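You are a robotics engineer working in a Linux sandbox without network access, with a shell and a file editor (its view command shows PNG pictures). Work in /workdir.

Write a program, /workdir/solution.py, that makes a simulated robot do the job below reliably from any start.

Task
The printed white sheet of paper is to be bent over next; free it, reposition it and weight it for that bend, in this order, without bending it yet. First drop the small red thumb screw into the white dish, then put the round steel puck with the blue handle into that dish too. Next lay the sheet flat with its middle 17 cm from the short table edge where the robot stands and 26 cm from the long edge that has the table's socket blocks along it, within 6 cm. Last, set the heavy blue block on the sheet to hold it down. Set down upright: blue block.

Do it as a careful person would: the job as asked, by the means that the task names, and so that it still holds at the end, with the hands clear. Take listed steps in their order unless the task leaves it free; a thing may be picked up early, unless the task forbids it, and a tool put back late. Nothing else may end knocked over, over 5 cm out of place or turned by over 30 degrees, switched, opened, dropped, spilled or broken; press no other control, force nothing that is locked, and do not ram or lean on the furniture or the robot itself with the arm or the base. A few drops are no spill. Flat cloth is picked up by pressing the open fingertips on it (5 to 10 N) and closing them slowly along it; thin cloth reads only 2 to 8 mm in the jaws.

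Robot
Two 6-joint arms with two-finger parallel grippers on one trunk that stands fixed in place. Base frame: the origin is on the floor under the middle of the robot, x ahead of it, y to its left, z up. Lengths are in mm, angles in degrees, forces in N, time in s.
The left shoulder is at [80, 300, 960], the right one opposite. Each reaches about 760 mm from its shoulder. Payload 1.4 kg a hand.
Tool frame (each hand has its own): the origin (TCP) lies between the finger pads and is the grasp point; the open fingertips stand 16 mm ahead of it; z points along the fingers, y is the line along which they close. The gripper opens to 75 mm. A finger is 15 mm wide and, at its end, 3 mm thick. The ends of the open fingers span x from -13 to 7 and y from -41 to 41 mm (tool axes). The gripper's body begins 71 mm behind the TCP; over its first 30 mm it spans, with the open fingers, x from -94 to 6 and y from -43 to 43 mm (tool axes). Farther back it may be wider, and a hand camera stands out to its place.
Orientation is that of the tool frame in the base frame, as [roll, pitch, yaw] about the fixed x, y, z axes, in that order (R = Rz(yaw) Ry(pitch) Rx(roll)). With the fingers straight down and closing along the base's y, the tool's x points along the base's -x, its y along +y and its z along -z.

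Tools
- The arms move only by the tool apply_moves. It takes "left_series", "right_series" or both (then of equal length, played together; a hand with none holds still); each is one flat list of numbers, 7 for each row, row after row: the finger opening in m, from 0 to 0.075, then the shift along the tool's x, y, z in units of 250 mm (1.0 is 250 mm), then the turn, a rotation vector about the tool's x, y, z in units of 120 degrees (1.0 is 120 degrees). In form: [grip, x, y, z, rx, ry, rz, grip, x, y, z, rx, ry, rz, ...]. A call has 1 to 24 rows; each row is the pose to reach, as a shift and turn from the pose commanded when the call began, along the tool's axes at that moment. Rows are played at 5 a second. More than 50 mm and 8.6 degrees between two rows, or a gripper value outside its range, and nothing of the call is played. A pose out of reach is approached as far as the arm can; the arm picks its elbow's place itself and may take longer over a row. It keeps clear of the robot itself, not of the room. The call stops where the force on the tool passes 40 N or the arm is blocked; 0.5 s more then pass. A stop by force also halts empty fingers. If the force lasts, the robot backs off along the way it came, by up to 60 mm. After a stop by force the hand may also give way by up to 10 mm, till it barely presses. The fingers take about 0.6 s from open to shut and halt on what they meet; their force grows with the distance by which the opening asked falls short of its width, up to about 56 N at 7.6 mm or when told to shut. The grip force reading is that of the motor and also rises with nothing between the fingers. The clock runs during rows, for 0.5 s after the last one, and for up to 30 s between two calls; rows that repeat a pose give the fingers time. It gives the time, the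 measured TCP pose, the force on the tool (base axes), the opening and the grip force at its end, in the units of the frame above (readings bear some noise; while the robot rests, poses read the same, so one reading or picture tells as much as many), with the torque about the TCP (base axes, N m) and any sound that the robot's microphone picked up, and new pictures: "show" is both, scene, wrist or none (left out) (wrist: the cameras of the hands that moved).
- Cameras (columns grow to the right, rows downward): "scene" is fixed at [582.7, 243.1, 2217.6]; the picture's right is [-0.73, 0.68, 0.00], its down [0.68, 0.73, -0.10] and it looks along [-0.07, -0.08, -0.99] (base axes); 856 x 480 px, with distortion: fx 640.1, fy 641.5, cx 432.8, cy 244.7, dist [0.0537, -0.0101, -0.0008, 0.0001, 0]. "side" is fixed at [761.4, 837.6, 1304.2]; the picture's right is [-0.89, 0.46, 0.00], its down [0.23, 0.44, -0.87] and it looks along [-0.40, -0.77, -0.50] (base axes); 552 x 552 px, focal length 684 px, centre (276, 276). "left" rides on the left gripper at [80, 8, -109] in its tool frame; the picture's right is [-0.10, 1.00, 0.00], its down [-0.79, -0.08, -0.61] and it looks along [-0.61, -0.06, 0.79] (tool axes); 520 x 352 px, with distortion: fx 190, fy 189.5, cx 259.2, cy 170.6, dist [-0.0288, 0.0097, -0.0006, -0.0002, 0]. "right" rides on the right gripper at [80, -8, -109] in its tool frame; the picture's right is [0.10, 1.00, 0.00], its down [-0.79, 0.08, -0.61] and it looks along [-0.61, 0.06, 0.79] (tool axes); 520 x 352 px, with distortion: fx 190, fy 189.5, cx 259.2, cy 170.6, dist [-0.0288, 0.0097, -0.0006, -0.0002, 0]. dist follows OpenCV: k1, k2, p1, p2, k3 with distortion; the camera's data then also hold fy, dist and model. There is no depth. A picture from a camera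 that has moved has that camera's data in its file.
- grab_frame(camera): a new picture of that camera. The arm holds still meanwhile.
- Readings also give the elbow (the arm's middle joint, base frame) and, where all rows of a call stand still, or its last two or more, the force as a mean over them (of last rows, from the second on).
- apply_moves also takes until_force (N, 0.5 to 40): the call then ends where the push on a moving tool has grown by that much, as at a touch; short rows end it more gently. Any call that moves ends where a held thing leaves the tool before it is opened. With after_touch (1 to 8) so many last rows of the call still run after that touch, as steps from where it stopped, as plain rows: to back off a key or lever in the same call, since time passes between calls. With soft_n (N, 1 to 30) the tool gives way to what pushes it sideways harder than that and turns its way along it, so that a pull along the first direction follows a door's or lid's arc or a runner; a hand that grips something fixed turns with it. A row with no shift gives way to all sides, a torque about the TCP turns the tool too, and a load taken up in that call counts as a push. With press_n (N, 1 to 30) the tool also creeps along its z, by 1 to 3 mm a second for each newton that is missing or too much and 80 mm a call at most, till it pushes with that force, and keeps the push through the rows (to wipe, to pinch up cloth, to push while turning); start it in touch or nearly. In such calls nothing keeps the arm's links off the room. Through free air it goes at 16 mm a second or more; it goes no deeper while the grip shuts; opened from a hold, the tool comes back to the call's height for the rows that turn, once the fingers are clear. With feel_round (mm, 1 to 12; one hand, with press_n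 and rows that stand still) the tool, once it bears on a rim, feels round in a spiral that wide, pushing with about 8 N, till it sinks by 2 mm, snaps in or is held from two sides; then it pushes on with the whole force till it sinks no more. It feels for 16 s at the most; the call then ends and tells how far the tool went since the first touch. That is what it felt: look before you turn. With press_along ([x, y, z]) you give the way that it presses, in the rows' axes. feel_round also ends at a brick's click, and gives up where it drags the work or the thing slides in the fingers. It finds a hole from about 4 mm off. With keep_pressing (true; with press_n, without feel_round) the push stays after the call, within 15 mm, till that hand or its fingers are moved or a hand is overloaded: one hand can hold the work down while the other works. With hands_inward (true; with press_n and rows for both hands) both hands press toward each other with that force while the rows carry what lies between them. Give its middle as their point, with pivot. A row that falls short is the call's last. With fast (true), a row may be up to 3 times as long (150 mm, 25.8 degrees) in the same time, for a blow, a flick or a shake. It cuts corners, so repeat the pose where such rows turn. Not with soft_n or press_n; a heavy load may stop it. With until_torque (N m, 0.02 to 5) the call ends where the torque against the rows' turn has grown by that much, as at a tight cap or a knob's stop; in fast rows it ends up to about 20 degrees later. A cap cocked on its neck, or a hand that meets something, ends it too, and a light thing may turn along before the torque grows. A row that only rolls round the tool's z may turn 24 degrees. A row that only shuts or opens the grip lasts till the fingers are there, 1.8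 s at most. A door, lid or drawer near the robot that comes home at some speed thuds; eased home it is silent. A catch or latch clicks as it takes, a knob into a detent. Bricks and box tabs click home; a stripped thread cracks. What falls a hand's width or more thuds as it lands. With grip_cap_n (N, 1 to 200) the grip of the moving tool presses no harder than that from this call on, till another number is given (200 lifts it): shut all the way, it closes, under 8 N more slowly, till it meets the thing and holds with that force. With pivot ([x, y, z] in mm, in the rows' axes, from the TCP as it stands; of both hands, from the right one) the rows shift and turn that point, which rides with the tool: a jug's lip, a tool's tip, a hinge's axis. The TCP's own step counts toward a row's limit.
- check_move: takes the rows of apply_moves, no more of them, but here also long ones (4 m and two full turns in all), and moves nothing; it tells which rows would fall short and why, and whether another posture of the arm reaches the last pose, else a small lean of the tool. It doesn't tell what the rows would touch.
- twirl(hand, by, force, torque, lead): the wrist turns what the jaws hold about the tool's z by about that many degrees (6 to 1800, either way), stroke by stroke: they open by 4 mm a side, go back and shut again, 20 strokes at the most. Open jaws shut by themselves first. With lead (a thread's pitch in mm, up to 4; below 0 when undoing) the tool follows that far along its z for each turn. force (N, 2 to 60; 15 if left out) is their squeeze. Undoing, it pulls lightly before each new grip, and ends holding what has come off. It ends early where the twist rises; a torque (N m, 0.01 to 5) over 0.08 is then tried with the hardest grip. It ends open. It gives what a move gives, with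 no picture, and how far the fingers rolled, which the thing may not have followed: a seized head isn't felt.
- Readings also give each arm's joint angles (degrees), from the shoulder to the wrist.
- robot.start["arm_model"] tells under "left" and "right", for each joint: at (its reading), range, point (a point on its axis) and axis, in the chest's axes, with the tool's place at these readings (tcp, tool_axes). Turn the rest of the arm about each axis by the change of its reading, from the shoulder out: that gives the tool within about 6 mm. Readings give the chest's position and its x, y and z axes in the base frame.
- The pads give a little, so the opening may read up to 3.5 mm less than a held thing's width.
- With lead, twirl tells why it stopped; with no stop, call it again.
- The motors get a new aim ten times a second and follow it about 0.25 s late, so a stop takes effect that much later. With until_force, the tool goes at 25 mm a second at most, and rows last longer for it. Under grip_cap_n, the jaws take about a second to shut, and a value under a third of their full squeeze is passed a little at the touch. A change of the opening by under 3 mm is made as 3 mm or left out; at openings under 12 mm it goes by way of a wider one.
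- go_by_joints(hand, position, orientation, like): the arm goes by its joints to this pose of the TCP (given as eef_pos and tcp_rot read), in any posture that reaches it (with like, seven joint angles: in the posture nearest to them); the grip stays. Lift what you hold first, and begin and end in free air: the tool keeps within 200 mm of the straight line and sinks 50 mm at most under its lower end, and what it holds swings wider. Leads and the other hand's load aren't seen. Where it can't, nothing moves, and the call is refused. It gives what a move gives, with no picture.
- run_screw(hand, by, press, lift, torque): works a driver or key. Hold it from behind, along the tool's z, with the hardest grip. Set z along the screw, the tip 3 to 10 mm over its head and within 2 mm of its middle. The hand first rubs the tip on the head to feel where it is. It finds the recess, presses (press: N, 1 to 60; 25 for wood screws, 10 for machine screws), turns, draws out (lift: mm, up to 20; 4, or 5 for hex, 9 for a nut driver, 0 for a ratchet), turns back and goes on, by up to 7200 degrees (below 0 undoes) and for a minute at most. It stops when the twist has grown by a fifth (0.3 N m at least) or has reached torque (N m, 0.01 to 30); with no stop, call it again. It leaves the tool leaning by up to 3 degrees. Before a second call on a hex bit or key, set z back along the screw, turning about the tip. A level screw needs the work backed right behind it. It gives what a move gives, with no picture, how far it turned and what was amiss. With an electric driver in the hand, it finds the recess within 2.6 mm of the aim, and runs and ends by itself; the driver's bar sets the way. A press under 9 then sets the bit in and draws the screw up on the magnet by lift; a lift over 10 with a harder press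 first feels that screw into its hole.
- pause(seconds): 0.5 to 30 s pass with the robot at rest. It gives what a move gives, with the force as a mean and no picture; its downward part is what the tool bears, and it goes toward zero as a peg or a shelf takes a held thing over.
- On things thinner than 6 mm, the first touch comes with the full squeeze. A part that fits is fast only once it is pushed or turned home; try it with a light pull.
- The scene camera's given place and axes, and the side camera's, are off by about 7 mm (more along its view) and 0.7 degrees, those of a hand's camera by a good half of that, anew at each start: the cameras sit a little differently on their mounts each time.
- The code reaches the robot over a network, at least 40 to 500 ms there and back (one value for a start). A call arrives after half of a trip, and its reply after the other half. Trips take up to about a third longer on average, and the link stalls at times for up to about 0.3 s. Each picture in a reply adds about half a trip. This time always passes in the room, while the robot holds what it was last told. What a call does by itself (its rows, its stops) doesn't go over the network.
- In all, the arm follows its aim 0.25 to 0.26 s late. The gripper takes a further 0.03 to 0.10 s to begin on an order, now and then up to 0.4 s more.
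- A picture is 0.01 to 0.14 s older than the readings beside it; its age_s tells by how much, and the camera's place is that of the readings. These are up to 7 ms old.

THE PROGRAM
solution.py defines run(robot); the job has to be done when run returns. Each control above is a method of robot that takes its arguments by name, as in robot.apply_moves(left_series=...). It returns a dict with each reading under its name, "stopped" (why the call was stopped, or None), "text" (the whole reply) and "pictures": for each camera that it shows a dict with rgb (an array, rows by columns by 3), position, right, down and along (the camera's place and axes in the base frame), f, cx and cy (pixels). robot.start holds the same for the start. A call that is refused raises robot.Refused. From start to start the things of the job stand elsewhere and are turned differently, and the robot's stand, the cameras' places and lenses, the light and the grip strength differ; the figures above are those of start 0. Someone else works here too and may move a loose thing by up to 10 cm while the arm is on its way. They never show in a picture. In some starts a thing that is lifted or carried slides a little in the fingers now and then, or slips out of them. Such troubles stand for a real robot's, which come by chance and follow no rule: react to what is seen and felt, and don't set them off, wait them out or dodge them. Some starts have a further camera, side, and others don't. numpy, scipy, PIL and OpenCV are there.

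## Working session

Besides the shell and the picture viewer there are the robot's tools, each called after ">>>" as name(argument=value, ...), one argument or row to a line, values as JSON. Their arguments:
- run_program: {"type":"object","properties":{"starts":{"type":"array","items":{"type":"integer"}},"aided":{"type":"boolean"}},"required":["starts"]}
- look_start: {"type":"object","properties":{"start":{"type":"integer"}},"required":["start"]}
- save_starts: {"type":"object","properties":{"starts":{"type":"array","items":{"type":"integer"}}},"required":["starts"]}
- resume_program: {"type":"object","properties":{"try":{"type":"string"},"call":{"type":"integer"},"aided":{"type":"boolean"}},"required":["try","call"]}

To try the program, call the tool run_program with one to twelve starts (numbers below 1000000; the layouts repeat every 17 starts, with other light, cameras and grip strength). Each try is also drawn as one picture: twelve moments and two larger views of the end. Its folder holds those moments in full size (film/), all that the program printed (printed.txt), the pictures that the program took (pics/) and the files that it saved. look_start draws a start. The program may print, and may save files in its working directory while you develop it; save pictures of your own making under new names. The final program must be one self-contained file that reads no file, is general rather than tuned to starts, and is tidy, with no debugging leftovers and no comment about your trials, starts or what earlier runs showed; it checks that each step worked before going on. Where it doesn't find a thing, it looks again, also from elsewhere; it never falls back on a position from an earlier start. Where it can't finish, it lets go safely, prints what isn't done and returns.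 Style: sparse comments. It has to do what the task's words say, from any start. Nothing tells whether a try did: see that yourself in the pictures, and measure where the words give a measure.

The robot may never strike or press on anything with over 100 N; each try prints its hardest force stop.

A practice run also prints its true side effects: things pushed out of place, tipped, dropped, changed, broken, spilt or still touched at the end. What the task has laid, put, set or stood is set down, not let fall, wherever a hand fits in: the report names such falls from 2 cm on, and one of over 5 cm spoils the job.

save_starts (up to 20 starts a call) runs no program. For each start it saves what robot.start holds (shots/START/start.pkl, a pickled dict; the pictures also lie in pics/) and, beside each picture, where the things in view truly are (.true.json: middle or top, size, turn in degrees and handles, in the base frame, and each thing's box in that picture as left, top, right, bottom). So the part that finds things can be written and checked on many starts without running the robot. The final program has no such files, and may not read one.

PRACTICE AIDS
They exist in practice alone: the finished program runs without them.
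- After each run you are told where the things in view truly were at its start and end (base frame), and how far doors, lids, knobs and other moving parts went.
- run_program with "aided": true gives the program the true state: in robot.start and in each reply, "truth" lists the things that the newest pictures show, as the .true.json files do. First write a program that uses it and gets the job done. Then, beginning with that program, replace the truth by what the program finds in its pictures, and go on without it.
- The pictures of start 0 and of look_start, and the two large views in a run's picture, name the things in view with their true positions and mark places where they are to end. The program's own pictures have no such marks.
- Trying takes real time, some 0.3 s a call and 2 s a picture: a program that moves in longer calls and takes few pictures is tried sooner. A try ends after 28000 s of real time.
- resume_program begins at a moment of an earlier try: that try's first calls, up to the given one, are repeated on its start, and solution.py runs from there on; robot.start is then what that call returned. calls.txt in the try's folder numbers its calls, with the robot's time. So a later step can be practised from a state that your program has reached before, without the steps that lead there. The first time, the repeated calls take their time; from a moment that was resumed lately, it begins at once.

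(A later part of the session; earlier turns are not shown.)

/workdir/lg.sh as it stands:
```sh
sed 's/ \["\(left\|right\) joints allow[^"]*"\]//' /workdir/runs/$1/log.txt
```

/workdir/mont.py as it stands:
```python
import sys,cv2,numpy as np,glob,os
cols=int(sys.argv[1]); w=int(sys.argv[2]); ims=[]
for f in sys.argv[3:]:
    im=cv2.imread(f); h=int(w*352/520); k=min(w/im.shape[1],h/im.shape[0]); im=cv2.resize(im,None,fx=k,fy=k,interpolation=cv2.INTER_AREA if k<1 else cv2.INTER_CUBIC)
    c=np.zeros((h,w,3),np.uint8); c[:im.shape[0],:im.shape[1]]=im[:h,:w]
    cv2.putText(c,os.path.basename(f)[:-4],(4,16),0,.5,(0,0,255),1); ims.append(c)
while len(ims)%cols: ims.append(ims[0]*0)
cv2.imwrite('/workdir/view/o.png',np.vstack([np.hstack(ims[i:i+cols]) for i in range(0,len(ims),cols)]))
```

>>> run_program(
  starts=[0,1,2,3,6,7,8,9,10,11,12,13],
  aided=true,
)

```text
start 0: the program ran to its end; ended at 220 s after 110 calls; force stops 0; side effects: none; picture: runs/010_start0/film.png
truly, at the start (base frame, mm): thumb screw middle [463.0, 78.0, 814.0], turned 105.0 degrees; porcelain dish middle [439.0, 344.0, 826.0], turned 111.0 degrees; polishing puck middle [645.0, 142.0, 825.0], turned -9.0 degrees; data sheet middle [550.0, 50.0, 800.0], its own corners [[478.0, -117.0, 800.0], [684.0, -73.0, 800.0], [622.0, 217.0, 800.0], [416.0, 173.0, 800.0]], 100% lying open; riser block middle [635.0, 388.0, 827.0], turned -130.0 degrees
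truly, at the end (base frame, mm): thumb screw middle [461.0, 347.0, 818.0], turned 138.0 degrees; porcelain dish middle [444.0, 345.0, 826.0], turned 111.0 degrees; polishing puck middle [431.0, 343.0, 836.0], turned 15.0 degrees; data sheet middle [565.0, -140.0, 800.0], its own corners [[489.0, -305.0, 800.0], [695.0, -267.0, 800.0], [641.0, 25.0, 800.0], [434.0, -13.0, 800.0]], 100% lying open; riser block middle [707.0, 412.0, 827.0], turned -130.0 degrees
truly, parts that move: first detector console power switch turns from -7 (shut) to 7 (open) degrees: -7 at the start, -7 to -7 on the way, -7 at the end; first detector console store button slides from 0 (shut) to 3 (open) mm: -0 at the start, -0 to -0 on the way, -0 at the end; first detector console clear button slides from 0 (shut) to 3 (open) mm: -0 at the start, -0 to -0 on the way, -0 at the end; first detector console lamp knob turns from 0 (shut) to 220 (open) degrees: 0 at the start, 0 to 0 on the way, 0 at the end; first detector console bias knob turns from 0 (shut) to 165 (open) degrees: 0 at the start, 0 to 0 on the way, 0 at the end; first detector console sensor knob turns from 0 (shut) to 165 (open) degrees: 0 at the start, 0 to 0 on the way, 0 at the end
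Trouble: the block has moved
Trouble: the block is out of the right hand's reach
Trouble: the block is out of the right hand's reach
Trouble: the block is out of the right hand's reach
Trouble: the block is out of the right hand's reach
Not done: set the block upright on the sheet

start 1: the program ran to its end; ended at 267 s after 139 calls; force stops 0; side effects: none; picture: runs/010_start1/film.png
truly, at the start (base frame, mm): thumb screw middle [489.0, 77.0, 814.0], turned 8.0 degrees; porcelain dish middle [430.0, 302.0, 826.0], turned -140.0 degrees; polishing puck middle [567.0, 132.0, 825.0], turned -113.0 degrees; data sheet middle [550.0, 0.0, 800.0], its own corners [[478.0, -167.0, 800.0], [684.0, -123.0, 800.0], [622.0, 167.0, 801.0], [416.0, 123.0, 800.0]], 100% lying open; riser block middle [557.0, 285.0, 827.0], turned 169.0 degrees
truly, at the end (base frame, mm): thumb screw middle [447.0, 302.0, 818.0], turned 32.0 degrees; porcelain dish middle [431.0, 302.0, 826.0], turned -140.0 degrees; polishing puck middle [417.0, 302.0, 834.0], turned -92.0 degrees; data sheet middle [556.0, -184.0, 800.0], its own corners [[497.0, -356.0, 800.0], [699.0, -298.0, 800.0], [616.0, -12.0, 800.0], [414.0, -71.0, 800.0]], 100% lying open; riser block middle [556.0, -183.0, 828.0], turned 102.0 degrees
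truly, parts that move: first detector console power switch turns from -7 (shut) to 7 (open) degrees: -7 at the start, -7 to -7 on the way, -7 at the end; first detector console store button slides from 0 (shut) to 3 (open) mm: -0 at the start, -0 to -0 on the way, -0 at the end; first detector console clear button slides from 0 (shut) to 3 (open) mm: -0 at the start, -0 to -0 on the way, -0 at the end; first detector console lamp knob turns from 0 (shut) to 220 (open) degrees: 0 at the start, 0 to 0 on the way, 0 at the end; first detector console bias knob turns from 0 (shut) to 165 (open) degrees: 0 at the start, 0 to 0 on the way, 0 at the end; first detector console sensor knob turns from 0 (shut) to 165 (open) degrees: 0 at the start, 0 to 0 on the way, 0 at the end
The job is done.

start 2: the program ran to its end; ended at 214 s after 133 calls; force stops 0; side effects: none; picture: runs/010_start2/film.png
truly, at the start (base frame, mm): thumb screw middle [619.0, 55.0, 814.0], turned -113.0 degrees; porcelain dish middle [434.0, 310.0, 826.0], turned -83.0 degrees; polishing puck middle [548.0, -17.0, 825.0], turned 107.0 degrees; data sheet middle [550.0, 0.0, 800.0], its own corners [[478.0, -167.0, 800.0], [684.0, -123.0, 800.0], [622.0, 167.0, 800.0], [416.0, 123.0, 800.0]], 100% lying open; riser block middle [627.0, 351.0, 827.0], turned 159.0 degrees
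truly, at the end (base frame, mm): thumb screw middle [458.0, 312.0, 818.0], turned -88.0 degrees; porcelain dish middle [441.0, 310.0, 826.0], turned -82.0 degrees; polishing puck middle [427.0, 311.0, 834.0], turned 140.0 degrees; data sheet middle [553.0, -185.0, 800.0], its own corners [[484.0, -354.0, 800.0], [689.0, -306.0, 800.0], [622.0, -17.0, 800.0], [418.0, -64.0, 800.0]], 100% lying open; riser block middle [550.0, -182.0, 828.0], turned 102.0 degrees
truly, parts that move: first detector console power switch turns from -7 (shut) to 7 (open) degrees: -7 at the start, -7 to -7 on the way, -7 at the end; first detector console store button slides from 0 (shut) to 3 (open) mm: -0 at the start, -0 to -0 on the way, -0 at the end; first detector console lamp knob turns from 0 (shut) to 220 (open) degrees: 0 at the start, 0 to 0 on the way, 0 at the end; first detector console clear button slides from 0 (shut) to 3 (open) mm: -0 at the start, -0 to -0 on the way, -0 at the end; first detector console bias knob turns from 0 (shut) to 165 (open) degrees: 0 at the start, 0 to 0 on the way, 0 at the end; first detector console sensor knob turns from 0 (shut) to 165 (open) degrees: 0 at the start, 0 to 0 on the way, 0 at the end
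The job is done.

start 3: the program ran to its end; ended at 226 s after 140 calls; force stops 0; side effects: none; picture: runs/010_start3/film.png
truly, at the start (base frame, mm): thumb screw middle [527.0, 130.0, 814.0], turned -163.0 degrees; porcelain dish middle [425.0, 219.0, 826.0], turned -86.0 degrees; polishing puck middle [492.0, -61.0, 825.0], turned 49.0 degrees; data sheet middle [550.0, 0.0, 800.0], its own corners [[478.0, -167.0, 800.0], [684.0, -123.0, 800.0], [622.0, 167.0, 801.0], [416.0, 123.0, 800.0]], 100% lying open; riser block middle [581.0, 303.0, 827.0], turned 166.0 degrees
truly, at the end (base frame, mm): thumb screw middle [442.0, 217.0, 818.0], turned -160.0 degrees; porcelain dish middle [425.0, 219.0, 826.0], turned -86.0 degrees; polishing puck middle [412.0, 222.0, 834.0], turned 77.0 degrees; data sheet middle [564.0, -193.0, 800.0], its own corners [[494.0, -361.0, 800.0], [699.0, -315.0, 800.0], [634.0, -25.0, 800.0], [429.0, -71.0, 800.0]], 100% lying open; riser block middle [564.0, -192.0, 828.0], turned 101.0 degrees
truly, parts that move: first detector console power switch turns from -7 (shut) to 7 (open) degrees: -7 at the start, -7 to -7 on the way, -7 at the end; first detector console store button slides from 0 (shut) to 3 (open) mm: -0 at the start, -0 to -0 on the way, -0 at the end; first detector console lamp knob turns from 0 (shut) to 220 (open) degrees: 0 at the start, 0 to 0 on the way, 0 at the end; first detector console clear button slides from 0 (shut) to 3 (open) mm: -0 at the start, -0 to -0 on the way, -0 at the end
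The job is done.

start 6: the program ran to its end; ended at 213 s after 135 calls; force stops 0; side effects: none; picture: runs/010_start6/film.png
truly, at the start (base frame, mm): thumb screw middle [532.0, 105.0, 814.0], turned 48.0 degrees; porcelain dish middle [436.0, 301.0, 826.0], turned -172.0 degrees; polishing puck middle [467.0, -42.0, 825.0], turned -129.0 degrees; data sheet middle [550.0, -50.0, 800.0], its own corners [[478.0, -217.0, 800.0], [684.0, -173.0, 800.0], [622.0, 117.0, 801.0], [416.0, 73.0, 800.0]], 100% lying open; riser block middle [629.0, 291.0, 827.0], turned -19.0 degrees
truly, at the end (base frame, mm): thumb screw middle [453.0, 302.0, 818.0], turned 70.0 degrees; porcelain dish middle [437.0, 301.0, 826.0], turned -172.0 degrees; polishing puck middle [423.0, 300.0, 834.0], turned -91.0 degrees; data sheet middle [566.0, -235.0, 800.0], its own corners [[491.0, -401.0, 800.0], [698.0, -361.0, 800.0], [641.0, -69.0, 800.0], [434.0, -109.0, 800.0]], 100% lying open; riser block middle [568.0, -233.0, 828.0], turned -83.0 degrees
truly, parts that move: first detector console power switch turns from -7 (shut) to 7 (open) degrees: -7 at the start, -7 to -7 on the way, -7 at the end; first detector console store button slides from 0 (shut) to 3 (open) mm: -0 at the start, -0 to -0 on the way, -0 at the end; first detector console lamp knob turns from 0 (shut) to 220 (open) degrees: 0 at the start, 0 to 0 on the way, 0 at the end; first detector console clear button slides from 0 (shut) to 3 (open) mm: -0 at the start, -0 to -0 on the way, -0 at the end; first detector console bias knob turns from 0 (shut) to 165 (open) degrees: 0 at the start, 0 to 0 on the way, 0 at the end; first detector console sensor knob turns from 0 (shut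) to 165 (open) degrees: 0 at the start, 0 to 0 on the way, 0 at the end
The job is done.

start 7: the program ran to its end; ended at 245 s after 146 calls; force stops 0; side effects: none; picture: runs/010_start7/film.png
truly, at the start (base frame, mm): thumb screw middle [509.0, -15.0, 814.0], turned 173.0 degrees; porcelain dish middle [487.0, 299.0, 826.0], turned -64.0 degrees; polishing puck middle [481.0, -97.0, 825.0], turned 92.0 degrees; data sheet middle [550.0, -50.0, 800.0], its own corners [[478.0, -217.0, 800.0], [684.0, -173.0, 800.0], [622.0, 117.0, 800.0], [416.0, 73.0, 800.0]], 100% lying open; riser block middle [668.0, 151.0, 827.0], turned -97.0 degrees
truly, at the end (base frame, mm): thumb screw middle [503.0, 298.0, 818.0], turned -160.0 degrees; porcelain dish middle [487.0, 299.0, 826.0], turned -64.0 degrees; polishing puck middle [473.0, 300.0, 834.0], turned 136.0 degrees; data sheet middle [562.0, -241.0, 800.0], its own corners [[500.0, -412.0, 800.0], [702.0, -357.0, 800.0], [625.0, -71.0, 800.0], [422.0, -126.0, 800.0]], 100% lying open; riser block middle [561.0, -240.0, 828.0], turned -174.0 degrees
truly, parts that move: first detector console power switch turns from -7 (shut) to 7 (open) degrees: -7 at the start, -7 to -7 on the way, -7 at the end; first detector console store button slides from 0 (shut) to 3 (open) mm: -0 at the start, -0 to -0 on the way, -0 at the end; first detector console lamp knob turns from 0 (shut) to 220 (open) degrees: 0 at the start, 0 to 0 on the way, 0 at the end; first detector console clear button slides from 0 (shut) to 3 (open) mm: -0 at the start, -0 to -0 on the way, -0 at the end; first detector console bias knob turns from 0 (shut) to 165 (open) degrees: 0 at the start, 0 to 0 on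 the way, 0 at the end; first detector console sensor knob turns from 0 (shut) to 165 (open) degrees: 0 at the start, 0 to 0 on the way, 0 at the end
The job is done.

start 8: the program ran to its end; ended at 217 s after 132 calls; force stops 0; side effects: none; picture: runs/010_start8/film.png
truly, at the start (base frame, mm): thumb screw middle [523.0, -36.0, 814.0], turned 7.0 degrees; porcelain dish middle [457.0, 314.0, 826.0], turned -59.0 degrees; polishing puck middle [646.0, 76.0, 825.0], turned -61.0 degrees; data sheet middle [550.0, 0.0, 800.0], its own corners [[478.0, -167.0, 800.0], [684.0, -123.0, 800.0], [622.0, 167.0, 800.0], [416.0, 123.0, 800.0]], 100% lying open; riser block middle [619.0, 357.0, 827.0], turned -151.0 degrees
truly, at the end (base frame, mm): thumb screw middle [476.0, 313.0, 818.0], turned 45.0 degrees; porcelain dish middle [460.0, 314.0, 826.0], turned -60.0 degrees; polishing puck middle [446.0, 314.0, 834.0], turned -38.0 degrees; data sheet middle [563.0, -186.0, 800.0], its own corners [[493.0, -354.0, 800.0], [698.0, -308.0, 800.0], [633.0, -19.0, 800.0], [428.0, -64.0, 800.0]], 100% lying open; riser block middle [563.0, -189.0, 828.0], turned 102.0 degrees
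truly, parts that move: first detector console store button slides from 0 (shut) to 3 (open) mm: -0 at the start, -0 to -0 on the way, -0 at the end; first detector console power switch turns from -7 (shut) to 7 (open) degrees: -7 at the start, -7 to -7 on the way, -7 at the end; first detector console clear button slides from 0 (shut) to 3 (open) mm: -0 at the start, -0 to -0 on the way, -0 at the end; first detector console bias knob turns from 0 (shut) to 165 (open) degrees: 0 at the start, 0 to 0 on the way, 0 at the end; first detector console lamp knob turns from 0 (shut) to 220 (open) degrees: 0 at the start, 0 to 0 on the way, 0 at the end; first detector console sensor knob turns from 0 (shut) to 165 (open) degrees: 0 at the start, 0 to 0 on the way, 0 at the end
The job is done.

start 9: the program ran to its end; ended at 244 s after 149 calls; force stops 0; side effects: none; picture: runs/010_start9/film.png
truly, at the start (base frame, mm): thumb screw middle [637.0, 146.0, 814.0], turned -50.0 degrees; porcelain dish middle [484.0, 266.0, 826.0], turned -43.0 degrees; polishing puck middle [579.0, -29.0, 825.0], turned -46.0 degrees; data sheet middle [600.0, 0.0, 800.0], its own corners [[528.0, -167.0, 800.0], [734.0, -123.0, 800.0], [672.0, 167.0, 800.0], [466.0, 123.0, 800.0]], 100% lying open; riser block middle [625.0, 308.0, 827.0], turned 131.0 degrees
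truly, at the end (base frame, mm): thumb screw middle [509.0, 269.0, 818.0], turned -31.0 degrees; porcelain dish middle [493.0, 266.0, 826.0], turned -43.0 degrees; polishing puck middle [479.0, 262.0, 834.0], turned -20.0 degrees; data sheet middle [608.0, -189.0, 800.0], its own corners [[540.0, -357.0, 800.0], [744.0, -309.0, 800.0], [676.0, -20.0, 800.0], [472.0, -68.0, 800.0]], 100% lying open; riser block middle [606.0, -189.0, 828.0], turned 11.0 degrees
truly, parts that move: first detector console power switch turns from -7 (shut) to 7 (open) degrees: -7 at the start, -7 to -7 on the way, -7 at the end; first detector console lamp knob turns from 0 (shut) to 220 (open) degrees: 0 at the start, 0 to 0 on the way, 0 at the end; first detector console store button slides from 0 (shut) to 3 (open) mm: -0 at the start, -0 to -0 on the way, -0 at the end; first detector console clear button slides from 0 (shut) to 3 (open) mm: -0 at the start, -0 to -0 on the way, -0 at the end; first detector console bias knob turns from 0 (shut) to 165 (open) degrees: 0 at the start, 0 to 0 on the way, 0 at the end; first detector console sensor knob turns from 0 (shut) to 165 (open) degrees: 0 at the start, 0 to 0 on the way, 0 at the end
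Trouble: the puck has moved
Trouble: the block has moved
The job is done.

start 10: the program ran to its end; ended at 270 s after 158 calls; force stops 0; side effects: none; picture: runs/010_start10/film.png
truly, at the start (base frame, mm): thumb screw middle [479.0, -109.0, 814.0], turned 104.0 degrees; porcelain dish middle [440.0, 204.0, 826.0], turned 78.0 degrees; polishing puck middle [642.0, -124.0, 825.0], turned 122.0 degrees; data sheet middle [550.0, -50.0, 800.0], its own corners [[478.0, -217.0, 800.0], [684.0, -173.0, 800.0], [622.0, 117.0, 800.0], [416.0, 73.0, 800.0]], 100% lying open; riser block middle [601.0, 199.0, 827.0], turned 76.0 degrees
truly, at the end (base frame, mm): thumb screw middle [461.0, 200.0, 818.0], turned 137.0 degrees; porcelain dish middle [444.0, 203.0, 826.0], turned 79.0 degrees; polishing puck middle [431.0, 204.0, 834.0], turned 157.0 degrees; data sheet middle [557.0, -236.0, 800.0], its own corners [[488.0, -404.0, 800.0], [692.0, -357.0, 800.0], [626.0, -67.0, 800.0], [421.0, -114.0, 800.0]], 100% lying open; riser block middle [558.0, -233.0, 828.0], turned 7.0 degrees
truly, parts that move: first detector console store button slides from 0 (shut) to 3 (open) mm: -0 at the start, -0 to -0 on the way, -0 at the end; first detector console clear button slides from 0 (shut) to 3 (open) mm: -0 at the start, -0 to -0 on the way, -0 at the end; first detector console power switch turns from -7 (shut) to 7 (open) degrees: -7 at the start, -7 to -7 on the way, -7 at the end; first detector console bias knob turns from 0 (shut) to 165 (open) degrees: 0 at the start, 0 to 0 on the way, 0 at the end; first detector console sensor knob turns from 0 (shut) to 165 (open) degrees: 0 at the start, 0 to 0 on the way, 0 at the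 end; first detector console lamp knob turns from 0 (shut) to 220 (open) degrees: 0 at the start, 0 to 0 on the way, 0 at the end
The job is done.

start 11: the program ran to its end; ended at 198 s after 102 calls; force stops 0; side effects: none; picture: runs/010_start11/film.png
truly, at the start (base frame, mm): thumb screw middle [532.0, -21.0, 814.0], turned 150.0 degrees; porcelain dish middle [567.0, 338.0, 826.0], turned -175.0 degrees; polishing puck middle [576.0, -131.0, 825.0], turned 28.0 degrees; data sheet middle [600.0, 0.0, 800.0], its own corners [[528.0, -167.0, 800.0], [734.0, -123.0, 800.0], [672.0, 167.0, 800.0], [466.0, 123.0, 800.0]], 100% lying open; riser block middle [669.0, 287.0, 827.0], turned -95.0 degrees
truly, at the end (base frame, mm): thumb screw middle [586.0, 342.0, 818.0], turned -157.0 degrees; porcelain dish middle [570.0, 339.0, 826.0], turned -175.0 degrees; polishing puck middle [576.0, -131.0, 825.0], turned 28.0 degrees; data sheet middle [600.0, 0.0, 800.0], its own corners [[528.0, -167.0, 800.0], [734.0, -123.0, 800.0], [672.0, 167.0, 800.0], [466.0, 123.0, 800.0]], 100% lying open; riser block middle [669.0, 287.0, 827.0], turned -95.0 degrees
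truly, parts that move: first detector console power switch turns from -7 (shut) to 7 (open) degrees: -7 at the start, -7 to -7 on the way, -7 at the end; first detector console store button slides from 0 (shut) to 3 (open) mm: -0 at the start, -0 to -0 on the way, -0 at the end; first detector console clear button slides from 0 (shut) to 3 (open) mm: -0 at the start, -0 to -0 on the way, -0 at the end; first detector console bias knob turns from 0 (shut) to 165 (open) degrees: 0 at the start, 0 to 0 on the way, 0 at the end
Trouble: the puck has moved
Trouble: the puck has moved
Trouble: the puck has moved
Trouble: the puck has moved
Trouble: the puck has moved
Not done: put the puck into the dish; lay the sheet in its place; set the block upright on the sheet

start 12: the program ran to its end; ended at 175 s after 106 calls; force stops 0; side effects: none; picture: runs/010_start12/film.png
truly, at the start (base frame, mm): thumb screw middle [436.0, 4.0, 814.0], turned 35.0 degrees; porcelain dish middle [505.0, 337.0, 826.0], turned 6.0 degrees; polishing puck middle [577.0, -8.0, 825.0], turned -67.0 degrees; data sheet middle [550.0, 0.0, 800.0], its own corners [[478.0, -167.0, 800.0], [684.0, -123.0, 800.0], [622.0, 167.0, 800.0], [416.0, 123.0, 800.0]], 100% lying open; riser block middle [497.0, 205.0, 827.0], turned -20.0 degrees
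truly, at the end (base frame, mm): thumb screw middle [521.0, 339.0, 818.0], turned 75.0 degrees; porcelain dish middle [505.0, 337.0, 826.0], turned 6.0 degrees; polishing puck middle [492.0, 334.0, 834.0], turned -33.0 degrees; data sheet middle [554.0, -186.0, 800.0], its own corners [[493.0, -357.0, 800.0], [695.0, -301.0, 800.0], [616.0, -15.0, 800.0], [414.0, -71.0, 800.0]], 100% lying open; riser block middle [546.0, -185.0, 828.0], turned -79.0 degrees
truly, parts that move: first detector console store button slides from 0 (shut) to 3 (open) mm: -0 at the start, -0 to -0 on the way, -0 at the end; first detector console power switch turns from -7 (shut) to 7 (open) degrees: -7 at the start, -7 to -7 on the way, -7 at the end; first detector console clear button slides from 0 (shut) to 3 (open) mm: -0 at the start, -0 to -0 on the way, -0 at the end; first detector console lamp knob turns from 0 (shut) to 220 (open) degrees: 0 at the start, 0 to 0 on the way, 0 at the end; first detector console bias knob turns from 0 (shut) to 165 (open) degrees: 0 at the start, 0 to 0 on the way, 0 at the end; first detector console sensor knob turns from 0 (shut) to 165 (open) degrees: 0 at the start, 0 to 0 on the way, 0 at the end
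The job is done.

start 13: the program ran to its end; ended at 273 s after 145 calls; force stops 0; side effects: none; picture: runs/010_start13/film.png
truly, at the start (base frame, mm): thumb screw middle [607.0, 30.0, 814.0], turned -173.0 degrees; porcelain dish middle [436.0, 236.0, 826.0], turned -172.0 degrees; polishing puck middle [593.0, -103.0, 825.0], turned -147.0 degrees; data sheet middle [550.0, 0.0, 800.0], its own corners [[478.0, -167.0, 800.0], [684.0, -123.0, 800.0], [622.0, 167.0, 800.0], [416.0, 123.0, 800.0]], 100% lying open; riser block middle [584.0, 250.0, 827.0], turned -70.0 degrees
truly, at the end (base frame, mm): thumb screw middle [458.0, 235.0, 818.0], turned -169.0 degrees; porcelain dish middle [441.0, 236.0, 826.0], turned -172.0 degrees; polishing puck middle [429.0, 240.0, 836.0], turned -120.0 degrees; data sheet middle [566.0, -182.0, 800.0], its own corners [[486.0, -345.0, 800.0], [693.0, -312.0, 800.0], [646.0, -19.0, 800.0], [439.0, -52.0, 800.0]], 100% lying open; riser block middle [566.0, -181.0, 828.0], turned -168.0 degrees
truly, parts that move: first detector console power switch turns from -7 (shut) to 7 (open) degrees: -7 at the start, -7 to -7 on the way, -7 at the end; first detector console store button slides from 0 (shut) to 3 (open) mm: -0 at the start, -0 to -0 on the way, -0 at the end; first detector console clear button slides from 0 (shut) to 3 (open) mm: -0 at the start, -0 to -0 on the way, -0 at the end; first detector console lamp knob turns from 0 (shut) to 220 (open) degrees: 0 at the start, 0 to 0 on the way, 0 at the end; first detector console bias knob turns from 0 (shut) to 165 (open) degrees: 0 at the start, 0 to 0 on the way, 0 at the end; first detector console sensor knob turns from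 0 (shut) to 165 (open) degrees: 0 at the start, 0 to 0 on the way, 0 at the end
Trouble: the puck has moved
The job is done.
```

```bash
cd /workdir; ./lg.sh 010_start0 | cut -c1-170 | sed -n '/PICK block/,$p' | head -70
```

```text
PICK block left -37.874586480197124 44 16.279130054982108
89 r t162 dp [-232.9 -403. -7.1] pos [271.1 -560.9 936.1] lag [-2.8 4.6 -4.] 0.4 tilt 14.7 Fz -0.6 g 75.1 el 100
90 l t166 dp [305.8 -131. -19.1] pos [579.7 440.8 926.3] lag [-3. -0.6 0.5] 0.9 tilt 43.1 Fz -0.9 g 74.9 el 56
91 look p24 (87, 181) OK err [-2.4 8.6 7.3 4.5 -5.1 -4.1] innov [-1.5 3.3 0.8 0.6 0.1 -0.1] m 5
   block [636.7 387.2 822.] yaw 49 mis 0.6 err [1.7 -0.8] z [800. 855.] tilt 0 -130.0
   rise 92 miss [12.5 -4.8 -2.2] plan -41 48 21
92 l t169 dp [18.2 -22.4 -49.1] pos [598.6 422.3 881.2] lag [-0.9 0.3 4.1] 1.0 tilt 47.7 Fz 0.1 g 74.9 el 57
   p25 steer [inf inf inf] fill 0.20 MOVED to [707.0, 412.0, 827.0]
TROUBLE the block has moved
94 l t174 dp [-320.1 138.2 58.8] pos [271.3 560.2 928.5] lag [2.2 -3.4 -9.1] 0.5 tilt 16.6 Fz -1.0 g 74.9 el 103
95 SCENE p26 453
   55.33712 sheet NONE [565.0, -140.0, 800.0]
   [84. 23.3] dish [443.4 344.8 851.] err [-0.6 -0.2] z [800. 852.] tilt 0
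   screw [461.1 347.2 808.5] IN err [0.1 0.2] z [804. 832.] tilt 0
   puck [428.8 345.1 832.5] IN err [-2.2 2.1] z [811. 861.] tilt 0
   block [708.4 414.5 822.] yaw 52 mis 0.7 err [1.4 2.5] z [800. 855.] tilt 0 -130.0
96 r t180 dp [239.2 408.9 8.2] pos [517.7 -150.5 950.2] lag [-0.1 0.7 1.2] 0.8 tilt 12.8 Fz 2.4 g 75.1 el 26
97 look p27 (116, 300) OK err [0.7 0.5 -0.6 0.2 -1.5 2.6] innov [0.3 -0.5 -1.6 -0.4 0. -0.2] m 7
   87.858215 sheet [564. -138.4 800.] yaw 10 err [-1. 1.6] z 0 tilt None
PICK block right 0 0 inf
TROUBLE the block is out of the right hand's reach
98 r t185 dp [-239.5 -409.4 -8.5] pos [270.7 -562.4 935.7] lag [-2.7 3.4 -4.7] 0.4 tilt 14.6 Fz -2.0 g 75.1 el 100
99 SCENE p28 453
   55.262314 sheet NONE [565.0, -140.0, 800.0]
   [84. 23.4] dish [443.4 344.8 851.] err [-0.6 -0.2] z [800. 852.] tilt 0
   screw [461.3 346.4 808.5] IN err [0.3 -0.6] z [804. 832.] tilt 0
   puck [428.8 345.1 832.5] IN err [-2.2 2.1] z [811. 861.] tilt 0
   block [708.3 414.2 822.] yaw 52 mis 0.7 err [1.3 2.2] z [800. 855.] tilt 0 -130.0
100 r t192 dp [238.6 410.1 8.] pos [518. -149.9 950.8] lag [1.1 -0.2 1.5] 0.9 tilt 12.9 Fz 0.0 g 75.1 el 26
101 look p29 (122, 297) OK err [1.5 1.5 2.1 0.3 -2. 2.5] innov [1. 0.5 1.4 -0.2 -0.5 -0.1] m 8
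   86.80931 sheet [564. -137.7 800.] yaw 10 err [-1. 2.3] z 0 tilt None
PICK block right 0 0 inf
TROUBLE the block is out of the right hand's reach
102 r t197 dp [-240.5 -410.9 -12.2] pos [269.4 -562.9 935.1] lag [-3.6 2.8 -4.9] 0.5 tilt 14.5 Fz -1.3 g 75.1 el 100
103 SCENE p30 453
   55.44073 sheet NONE [565.0, -140.0, 800.0]
   [83.9 22.8] dish [443.4 344.8 851.] err [-0.6 -0.2] z [800. 852.] tilt 0
   screw [460.8 346.9 808.5] IN err [-0.2 -0.1] z [804. 832.] tilt 0
   puck [428.8 345.1 832.5] IN err [-2.2 2.1] z [811. 861.] tilt 0
   block [708.4 414.3 822.] yaw 52 mis 0.8 err [1.4 2.3] z [800. 855.] tilt 0 -130.0
104 r t204 dp [239. 412.6 11.] pos [516.7 -148. 949.3] lag [-0.1 0.2 -0.6] 0.9 tilt 12.6 Fz -0.5 g 75.1 el 26
105 look p31 (119, 298) OK err [1.7 0.5 1.8 0.4 -1.9 2.6] innov [0.9 -0.6 0.9 -0.2 -0.4 -0.1] m 9
   87.14689 sheet [564.5 -139.8 800.] yaw 10 err [-0.5 0.2] z 0 tilt None
PICK block right 0 0 inf
TROUBLE the block is out of the right hand's reach
106 r t209 dp [-239. -411.8 -10.1] pos [269.4 -562.5 933.6] lag [-3.4 3. -6.2] 0.3 tilt 14.3 Fz -0.5 g 75.1 el 100
107 SCENE p32 454
   55.493904 sheet NONE [565.0, -140.0, 800.0]
   [83.9 24.4] dish [443.4 344.8 851.] err [-0.6 -0.2] z [800. 852.] tilt 0
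   screw [461.1 347.2 808.5] IN err [0.1 0.2] z [804. 832.] tilt 0
   puck [428.8 345.1 832.5] IN err [-2.2 2.1] z [811. 861.] tilt 0
   block [708.5 414.5 822.] yaw 52 mis 0.7 err [1.5 2.5] z [800. 855.] tilt 0 -130.0
108 r t216 dp [239.9 409.2 12.1] pos [517.1 -151.4 951.8] lag [-0.7 -0.8 0.5] 1.0 tilt 12.9 Fz -2.3 g 75.1 el 27
109 look p33 (118, 294) OK err [1.1 0.9 0.8 0.2 -1.7 2.5] innov [0.1 -0.1 -0.3 -0.3 -0.2 -0.1] m 10
   88.02421 sheet [564. -139.1 800.] yaw 10 err [-1. 0.9] z 0 tilt None
PICK block right 0 0 inf
TROUBLE the block is out of the right hand's reach
110 r t220 dp [-238.6 -408.9 -11.5] pos [270.5 -561.6 934.9] lag [-2.3 3.9 -5.] 0.4 tilt 14.2 Fz -1.8 g 75.1 el 100
```

```bash
cd /workdir && ./lg.sh 010_start11 | cut -c1-170 | sed -n '/PICK puck/,$p' | head -50; for s in 9 13; do ./lg.sh 010_start$s | grep -B8 TROUBLE | cut -c1-170; done
```

```text
PICK puck left -39.88461091586019 46 11.683992135486767
41 l t80 dp [218.4 -613. -26.2] pos [512.6 -32.1 914.1] lag [3.1 4. 13.1] 0.8 tilt 46.8 Fz -0.9 g 74.9 el 92
42 look p14 (45, 179) OK err [12. 14.6 -27. 6.4 6. 1.9] innov [1. 4.2 -0.4 1.2 0.5 -0.2] m 4
   puck [582.2 -135.2 828.5] mis 0.4 err [6.2 -4.2] z [800. 850.] tilt 0
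   rise 92 miss [-29.9 -38.7 12.] plan -40 48 14
43 l t82 dp [-2.3 -48.2 13.3] pos [510.7 -75.6 926.8] lag [1.2 3.5 13.5] 0.5 tilt 47.7 Fz 0.4 g 74.9 el 83
44 look p15 (66, 238) OK err [12.5 13.8 -29.3 6.8 5.1 1.8] innov [-0.8 -1.8 -1.8 -0. -0.4 -0.1] m 4
   puck [582. -134.5 828.5] mis 0.4 err [6. -3.5] z [800. 850.] tilt 0
   rise 92 miss [-1.4 2.2 -1.3] plan -40 48 14
45 l t85 dp [31.2 -23.1 -40.] pos [539.7 -102.6 886.4] lag [0.1 2. 14.8] 0.5 tilt 47.9 Fz -0.8 g 49.9 el 73
   p16 steer [-1.7 -0.5 -2.9] fill 0.98
   rise 50 miss [-1.6 4. -0.4] plan -40 48 14
47 l t87 dp [23. -14. -26.6] pos [561.3 -118.3 859.3] lag [0.5 1.3 17.2] 0.7 tilt 48.3 Fz 0.4 g 49.9 el 64
   p17 steer [-2.5 -1.7 -3.2] fill 0.61
   rise 22 miss [-0.5 3.7 -0.8] plan -40 48 14
49 l t89 dp [12.8 -5.9 -14.1] pos [572.3 -125.9 842.4] lag [1.5 1.5 17.5] 0.7 tilt 48.1 Fz 0.1 g 49.9 el 57
   p18 steer [inf inf inf] fill 0.06
TROUBLE the puck has moved
51 l t95 dp [-293.8 686.2 97.6] pos [273.4 521.8 949.7] lag [0.1 -1.9 -6.] 0.2 tilt 15.9 Fz -1.3 g 49.9 el 107
52 l t97 dp [0.2 37.8 -17.4] pos [280.8 557.5 940.9] lag [0.6 -1.1 0.4] 0.3 tilt 14.5 Fz -2.5 g 49.9 el 103
53 SCENE p19 292
   84.017136 sheet [601.6 -1.1 800.] yaw 12 err [1.6 -1.1] z 0 tilt None
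   [90.3 41.] dish [571.5 338.1 851.] err [1.5 -0.9] z [800. 852.] tilt 0
   screw [585.6 342.3 808.5] IN err [-0.4 0.3] z [804. 832.] tilt 0
   puck [576.1 -131.4 828.5] mis 0.2 err [0.1 -0.4] z [800. 850.] tilt 0
   block [669.1 289.2 822.] yaw 84 mis 0.4 err [0.1 2.2] z [800. 855.] tilt 0 -95.0
PICK puck left -39.874431744677885 46 11.258303938527657
54 l t106 dp [229.2 -632.9 -13.9] pos [512.8 -31.5 915.] lag [0.4 4.3 4.2] 0.9 tilt 47.0 Fz -0.8 g 74.9 el 92
55 look p20 (52, 188) OK err [10.8 12.2 -28.6 6.3 5.4 2.2] innov [-0.9 1. -1.4 0.8 -0.1 0.2] m 4
   puck [580.6 -136. 828.5] mis 0.3 err [4.6 -5.] z [800. 850.] tilt 0
   rise 92 miss [-29.1 -37.1 11.1] plan -40 48 14
56 l t108 dp [-2. -46.5 13.4] pos [508.9 -76.1 926.1] lag [-1.7 4.3 3.7] 0.6 tilt 47.9 Fz -1.2 g 74.9 el 83
57 look p21 (62, 240) OK err [13.7 12.9 -29.9 6.8 5. 1.7] innov [1.7 -0.2 -0.9 0.2 -0. -0.6] m 4
   puck [581.2 -134.2 828.5] mis 0.4 err [5.2 -3.2] z [800. 850.] tilt 0
   rise 92 miss [-0.8 0.6 -1.7] plan -40 48 13
58 l t111 dp [29.7 -23.9 -40.2] pos [537.8 -98.9 883.4] lag [-3.8 5.8 1.9] 0.4 tilt 47.5 Fz -0.4 g 49.9 el 75
   p22 steer [-1. 0.5 -3.1] fill 0.91
   rise 50 miss [-6. 0.9 -0.3] plan -40 48 13
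60 l t113 dp [23.3 -18.3 -23.4] pos [563.8 -119.2 859.9] lag [-0.2 4. 5.2] 0.8 tilt 48.7 Fz -0.8 g 49.9 el 64
   p23 steer [-2.5 -1.5 -3.5] fill 0.63
   rise 22 miss [1.8 2.3 -3.] plan -40 48 13
62 l t115 dp [9.5 -4.8 -14.4] pos [569.9 -126.4 841.7] lag [-0.9 3.2 4.7] 0.8 tilt 48.1 Fz -0.1 g 49.9 el 58
   p24 steer [inf inf inf] fill 0.34
TROUBLE the puck has moved
64 l t121 dp [-291.4 686.7 98.3] pos [272.8 520.5 949.4] lag [0.2 -2.6 -6.7] 0.4 tilt 15.7 Fz -2.4 g 49.9 el 108
65 l t123 dp [2.6 39.4 -17.9] pos [278.6 555.8 941.9] lag [-1.5 -2.8 1.4] 0.5 tilt 14.2 Fz -1.7 g 49.9 el 103
66 SCENE p25 291
   84.96716 sheet [601.6 -1.1 800.] yaw 12 err [1.6 -1.1] z 0 tilt None
   [90. 41.2] dish [571.5 338.1 851.] err [1.5 -0.9] z [800. 852.] tilt 0
   screw [585.9 342.5 808.5] IN err [-0.1 0.5] z [804. 832.] tilt 0
39 l t63 dp [16.4 -18.2 -45.4] pos [537.4 -4.2 884.1] lag [1.1 4.9 10.3] 0.7 tilt 39.4 Fz -0.3 g 49.7 el 72
   p13 steer [-0. 0.7 -0.9] fill 0.91
   rise 50 miss [-4.8 -0.4 1.6] plan -32 40 5
41 l t65 dp [22. -14.4 -26.2] pos [560.8 -19.9 858.6] lag [2.6 3. 11.9] 0.6 tilt 39.9 Fz -0.2 g 49.7 el 63
   p14 steer [0.4 0.7 -0.2] fill 0.88
   rise 22 miss [2.5 0.1 -0.3] plan -32 40 5
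43 l t66 dp [8. -5. -16.3] pos [567.9 -23.2 842.5] lag [1.4 4. 12.3] 0.4 tilt 40.1 Fz 0.1 g 49.7 el 61
   p15 steer [inf inf inf] fill 0.38
TROUBLE the puck has moved
--
PICK block left 40.540754391723404 32 8.659045921785667
90 l t153 dp [305.4 -294.1 -27.4] pos [583.4 266.6 922.] lag [2.5 -0.9 10.4] 0.6 tilt 31.7 Fz -2.4 g 74.8 el 55
91 look p26 (93, 190) OK err [0.8 1.9 -1.4 1.8 -0.1 -4.5] innov [2.9 4.6 -2.8 -0.2 -0.4 -0.3] m 0
   block NONE [625.0, 308.0, 827.0]
   block [626.1 309.1 822.] yaw 129 mis 1.0 err [1.1 1.1] z [800. 855.] tilt 0 131.0
   rise 92 miss [6.9 4.1 -5.4] plan 39 32 8
92 l t155 dp [10.6 13.9 -41.2] pos [595.1 283.1 880.9] lag [1.1 -3. 13.2] 0.4 tilt 32.1 Fz 1.5 g 74.8 el 58
   p27 steer [inf inf inf] fill 0.30 MOVED to [600.0, 354.0, 827.0]
TROUBLE the block has moved
37 l t72 dp [28.1 -32.8 -41.9] pos [548.3 -71.5 886.9] lag [1.9 3. 12.9] 0.6 tilt 54.0 Fz -0.9 g 49.7 el 76
   p12 steer [-0.1 1.2 -2.9] fill 0.90
   rise 50 miss [-1.7 -1.1 0.5] plan -37 54 21
39 l t74 dp [23.6 -19.3 -26.9] pos [574.3 -91. 856.5] lag [4.3 1.5 12.4] 1.0 tilt 54.4 Fz -0.7 g 49.7 el 64
   p13 steer [0.7 0.1 2.8] fill 0.91
   rise 22 miss [3.8 -0.9 -1.4] plan -37 54 21
41 l t76 dp [9.3 -8.1 -17.3] pos [584.7 -99.5 843.2] lag [4.7 0.9 13.6] 0.9 tilt 54.1 Fz 0.8 g 49.7 el 58
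   p14 steer [inf inf inf] fill 0.07
TROUBLE the puck has moved
```

```bash
cd /workdir && cat pm.py; python3 pm.py 3 520 010_start11:15,16,17,18 010_start13:13,14 010_start9:14,15 010_start4:15
```

```text
import sys,glob,os,subprocess
# pm.py cols width run:p1,p2 ...
fs=[]
for a in sys.argv[3:]:
    run,ps=a.split(':'); files=[f for f in sorted(glob.glob(f'/workdir/runs/{run}/pics/*.png')) if not os.path.basename(f).startswith('000')]
    fs+=[files[int(p)-1] for p in ps.split(',')]
subprocess.run(['python3','/workdir/mont.py',*sys.argv[1:3],*fs])Traceback (most recent call last):
  File "/workdir/pm.py", line 6, in <module>
    fs+=[files[int(p)-1] for p in ps.split(',')]
         ~~~~~^^^^^^^^^^
IndexError: list index out of range
```

View /workdir/view/o.png

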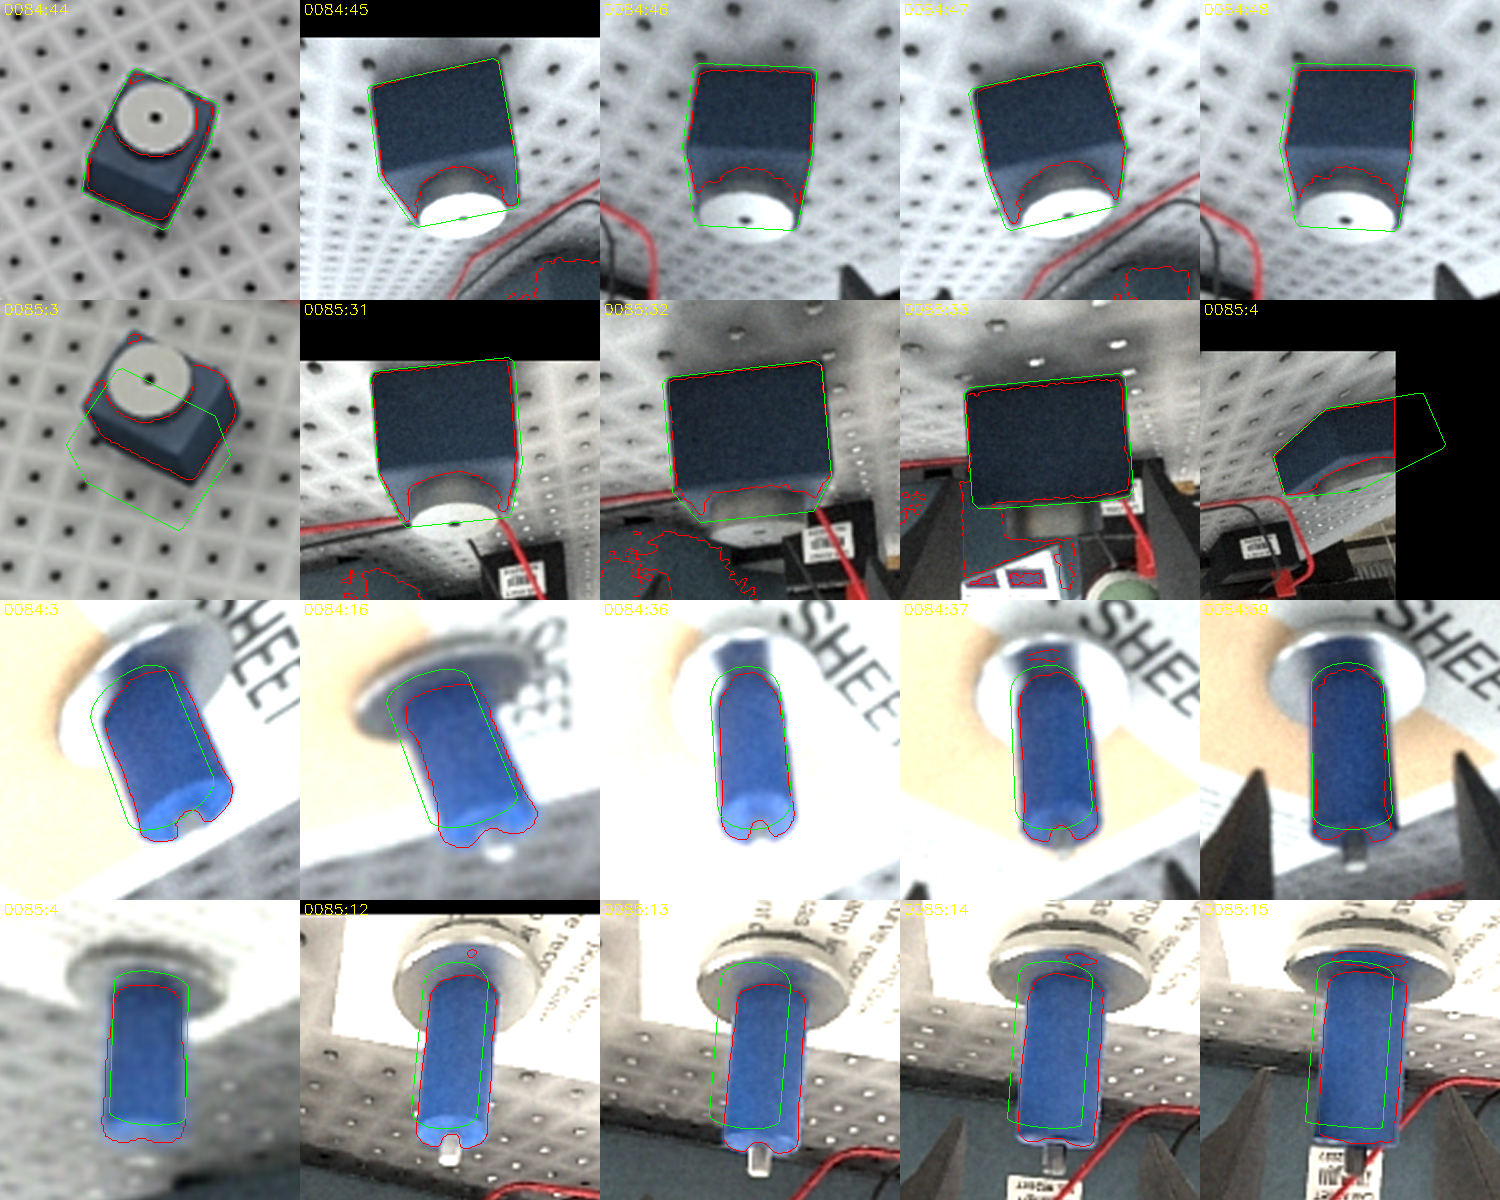

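```bash
cd /workdir && ls runs/010_start11/pics | head -80 | tr '\n' ' '; python3 pm.py 3 520 010_start11:15,16,17,18 010_start13:13,14 010_start9:14,15 009_start4:15
```

```text
000_left.json 000_left.png 000_right.json 000_right.png 000_scene.json 000_scene.png 000_side.json 000_side.png 002_right.json 002_right.png 005_left.json 005_left.png 007_right.json 007_right.png 009_left.json 009_left.png 014_scene.json 014_scene.png 017_left.json 017_left.png 019_left.json 019_left.png 021_left.json 021_left.png 024_left.json 024_left.png 026_left.json 026_left.png 035_left.json 035_left.png 046_left.json 046_left.png 051_scene.json 051_scene.png 054_left.json 054_left.png 056_left.json 056_left.png 059_left.json 059_left.png 061_left.json 061_left.png 063_left.json 063_left.png 067_scene.json 067_scene.png 070_left.json 070_left.png 072_left.json 072_left.png 074_left.json 074_left.png 077_left.json 077_left.png 079_left.json 079_left.png 083_scene.json 083_scene.png 086_left.json 086_left.png 088_left.json 088_left.png 090_left.json 090_left.png 093_left.json 093_left.png 095_left.json 095_left.png 099_scene.json 099_scene.png 102_left.json 102_left.png 104_left.json 104_left.png 106_left.json 106_left.png 108_left.json 108_left.png 112_scene.json 112_scene.png 
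```

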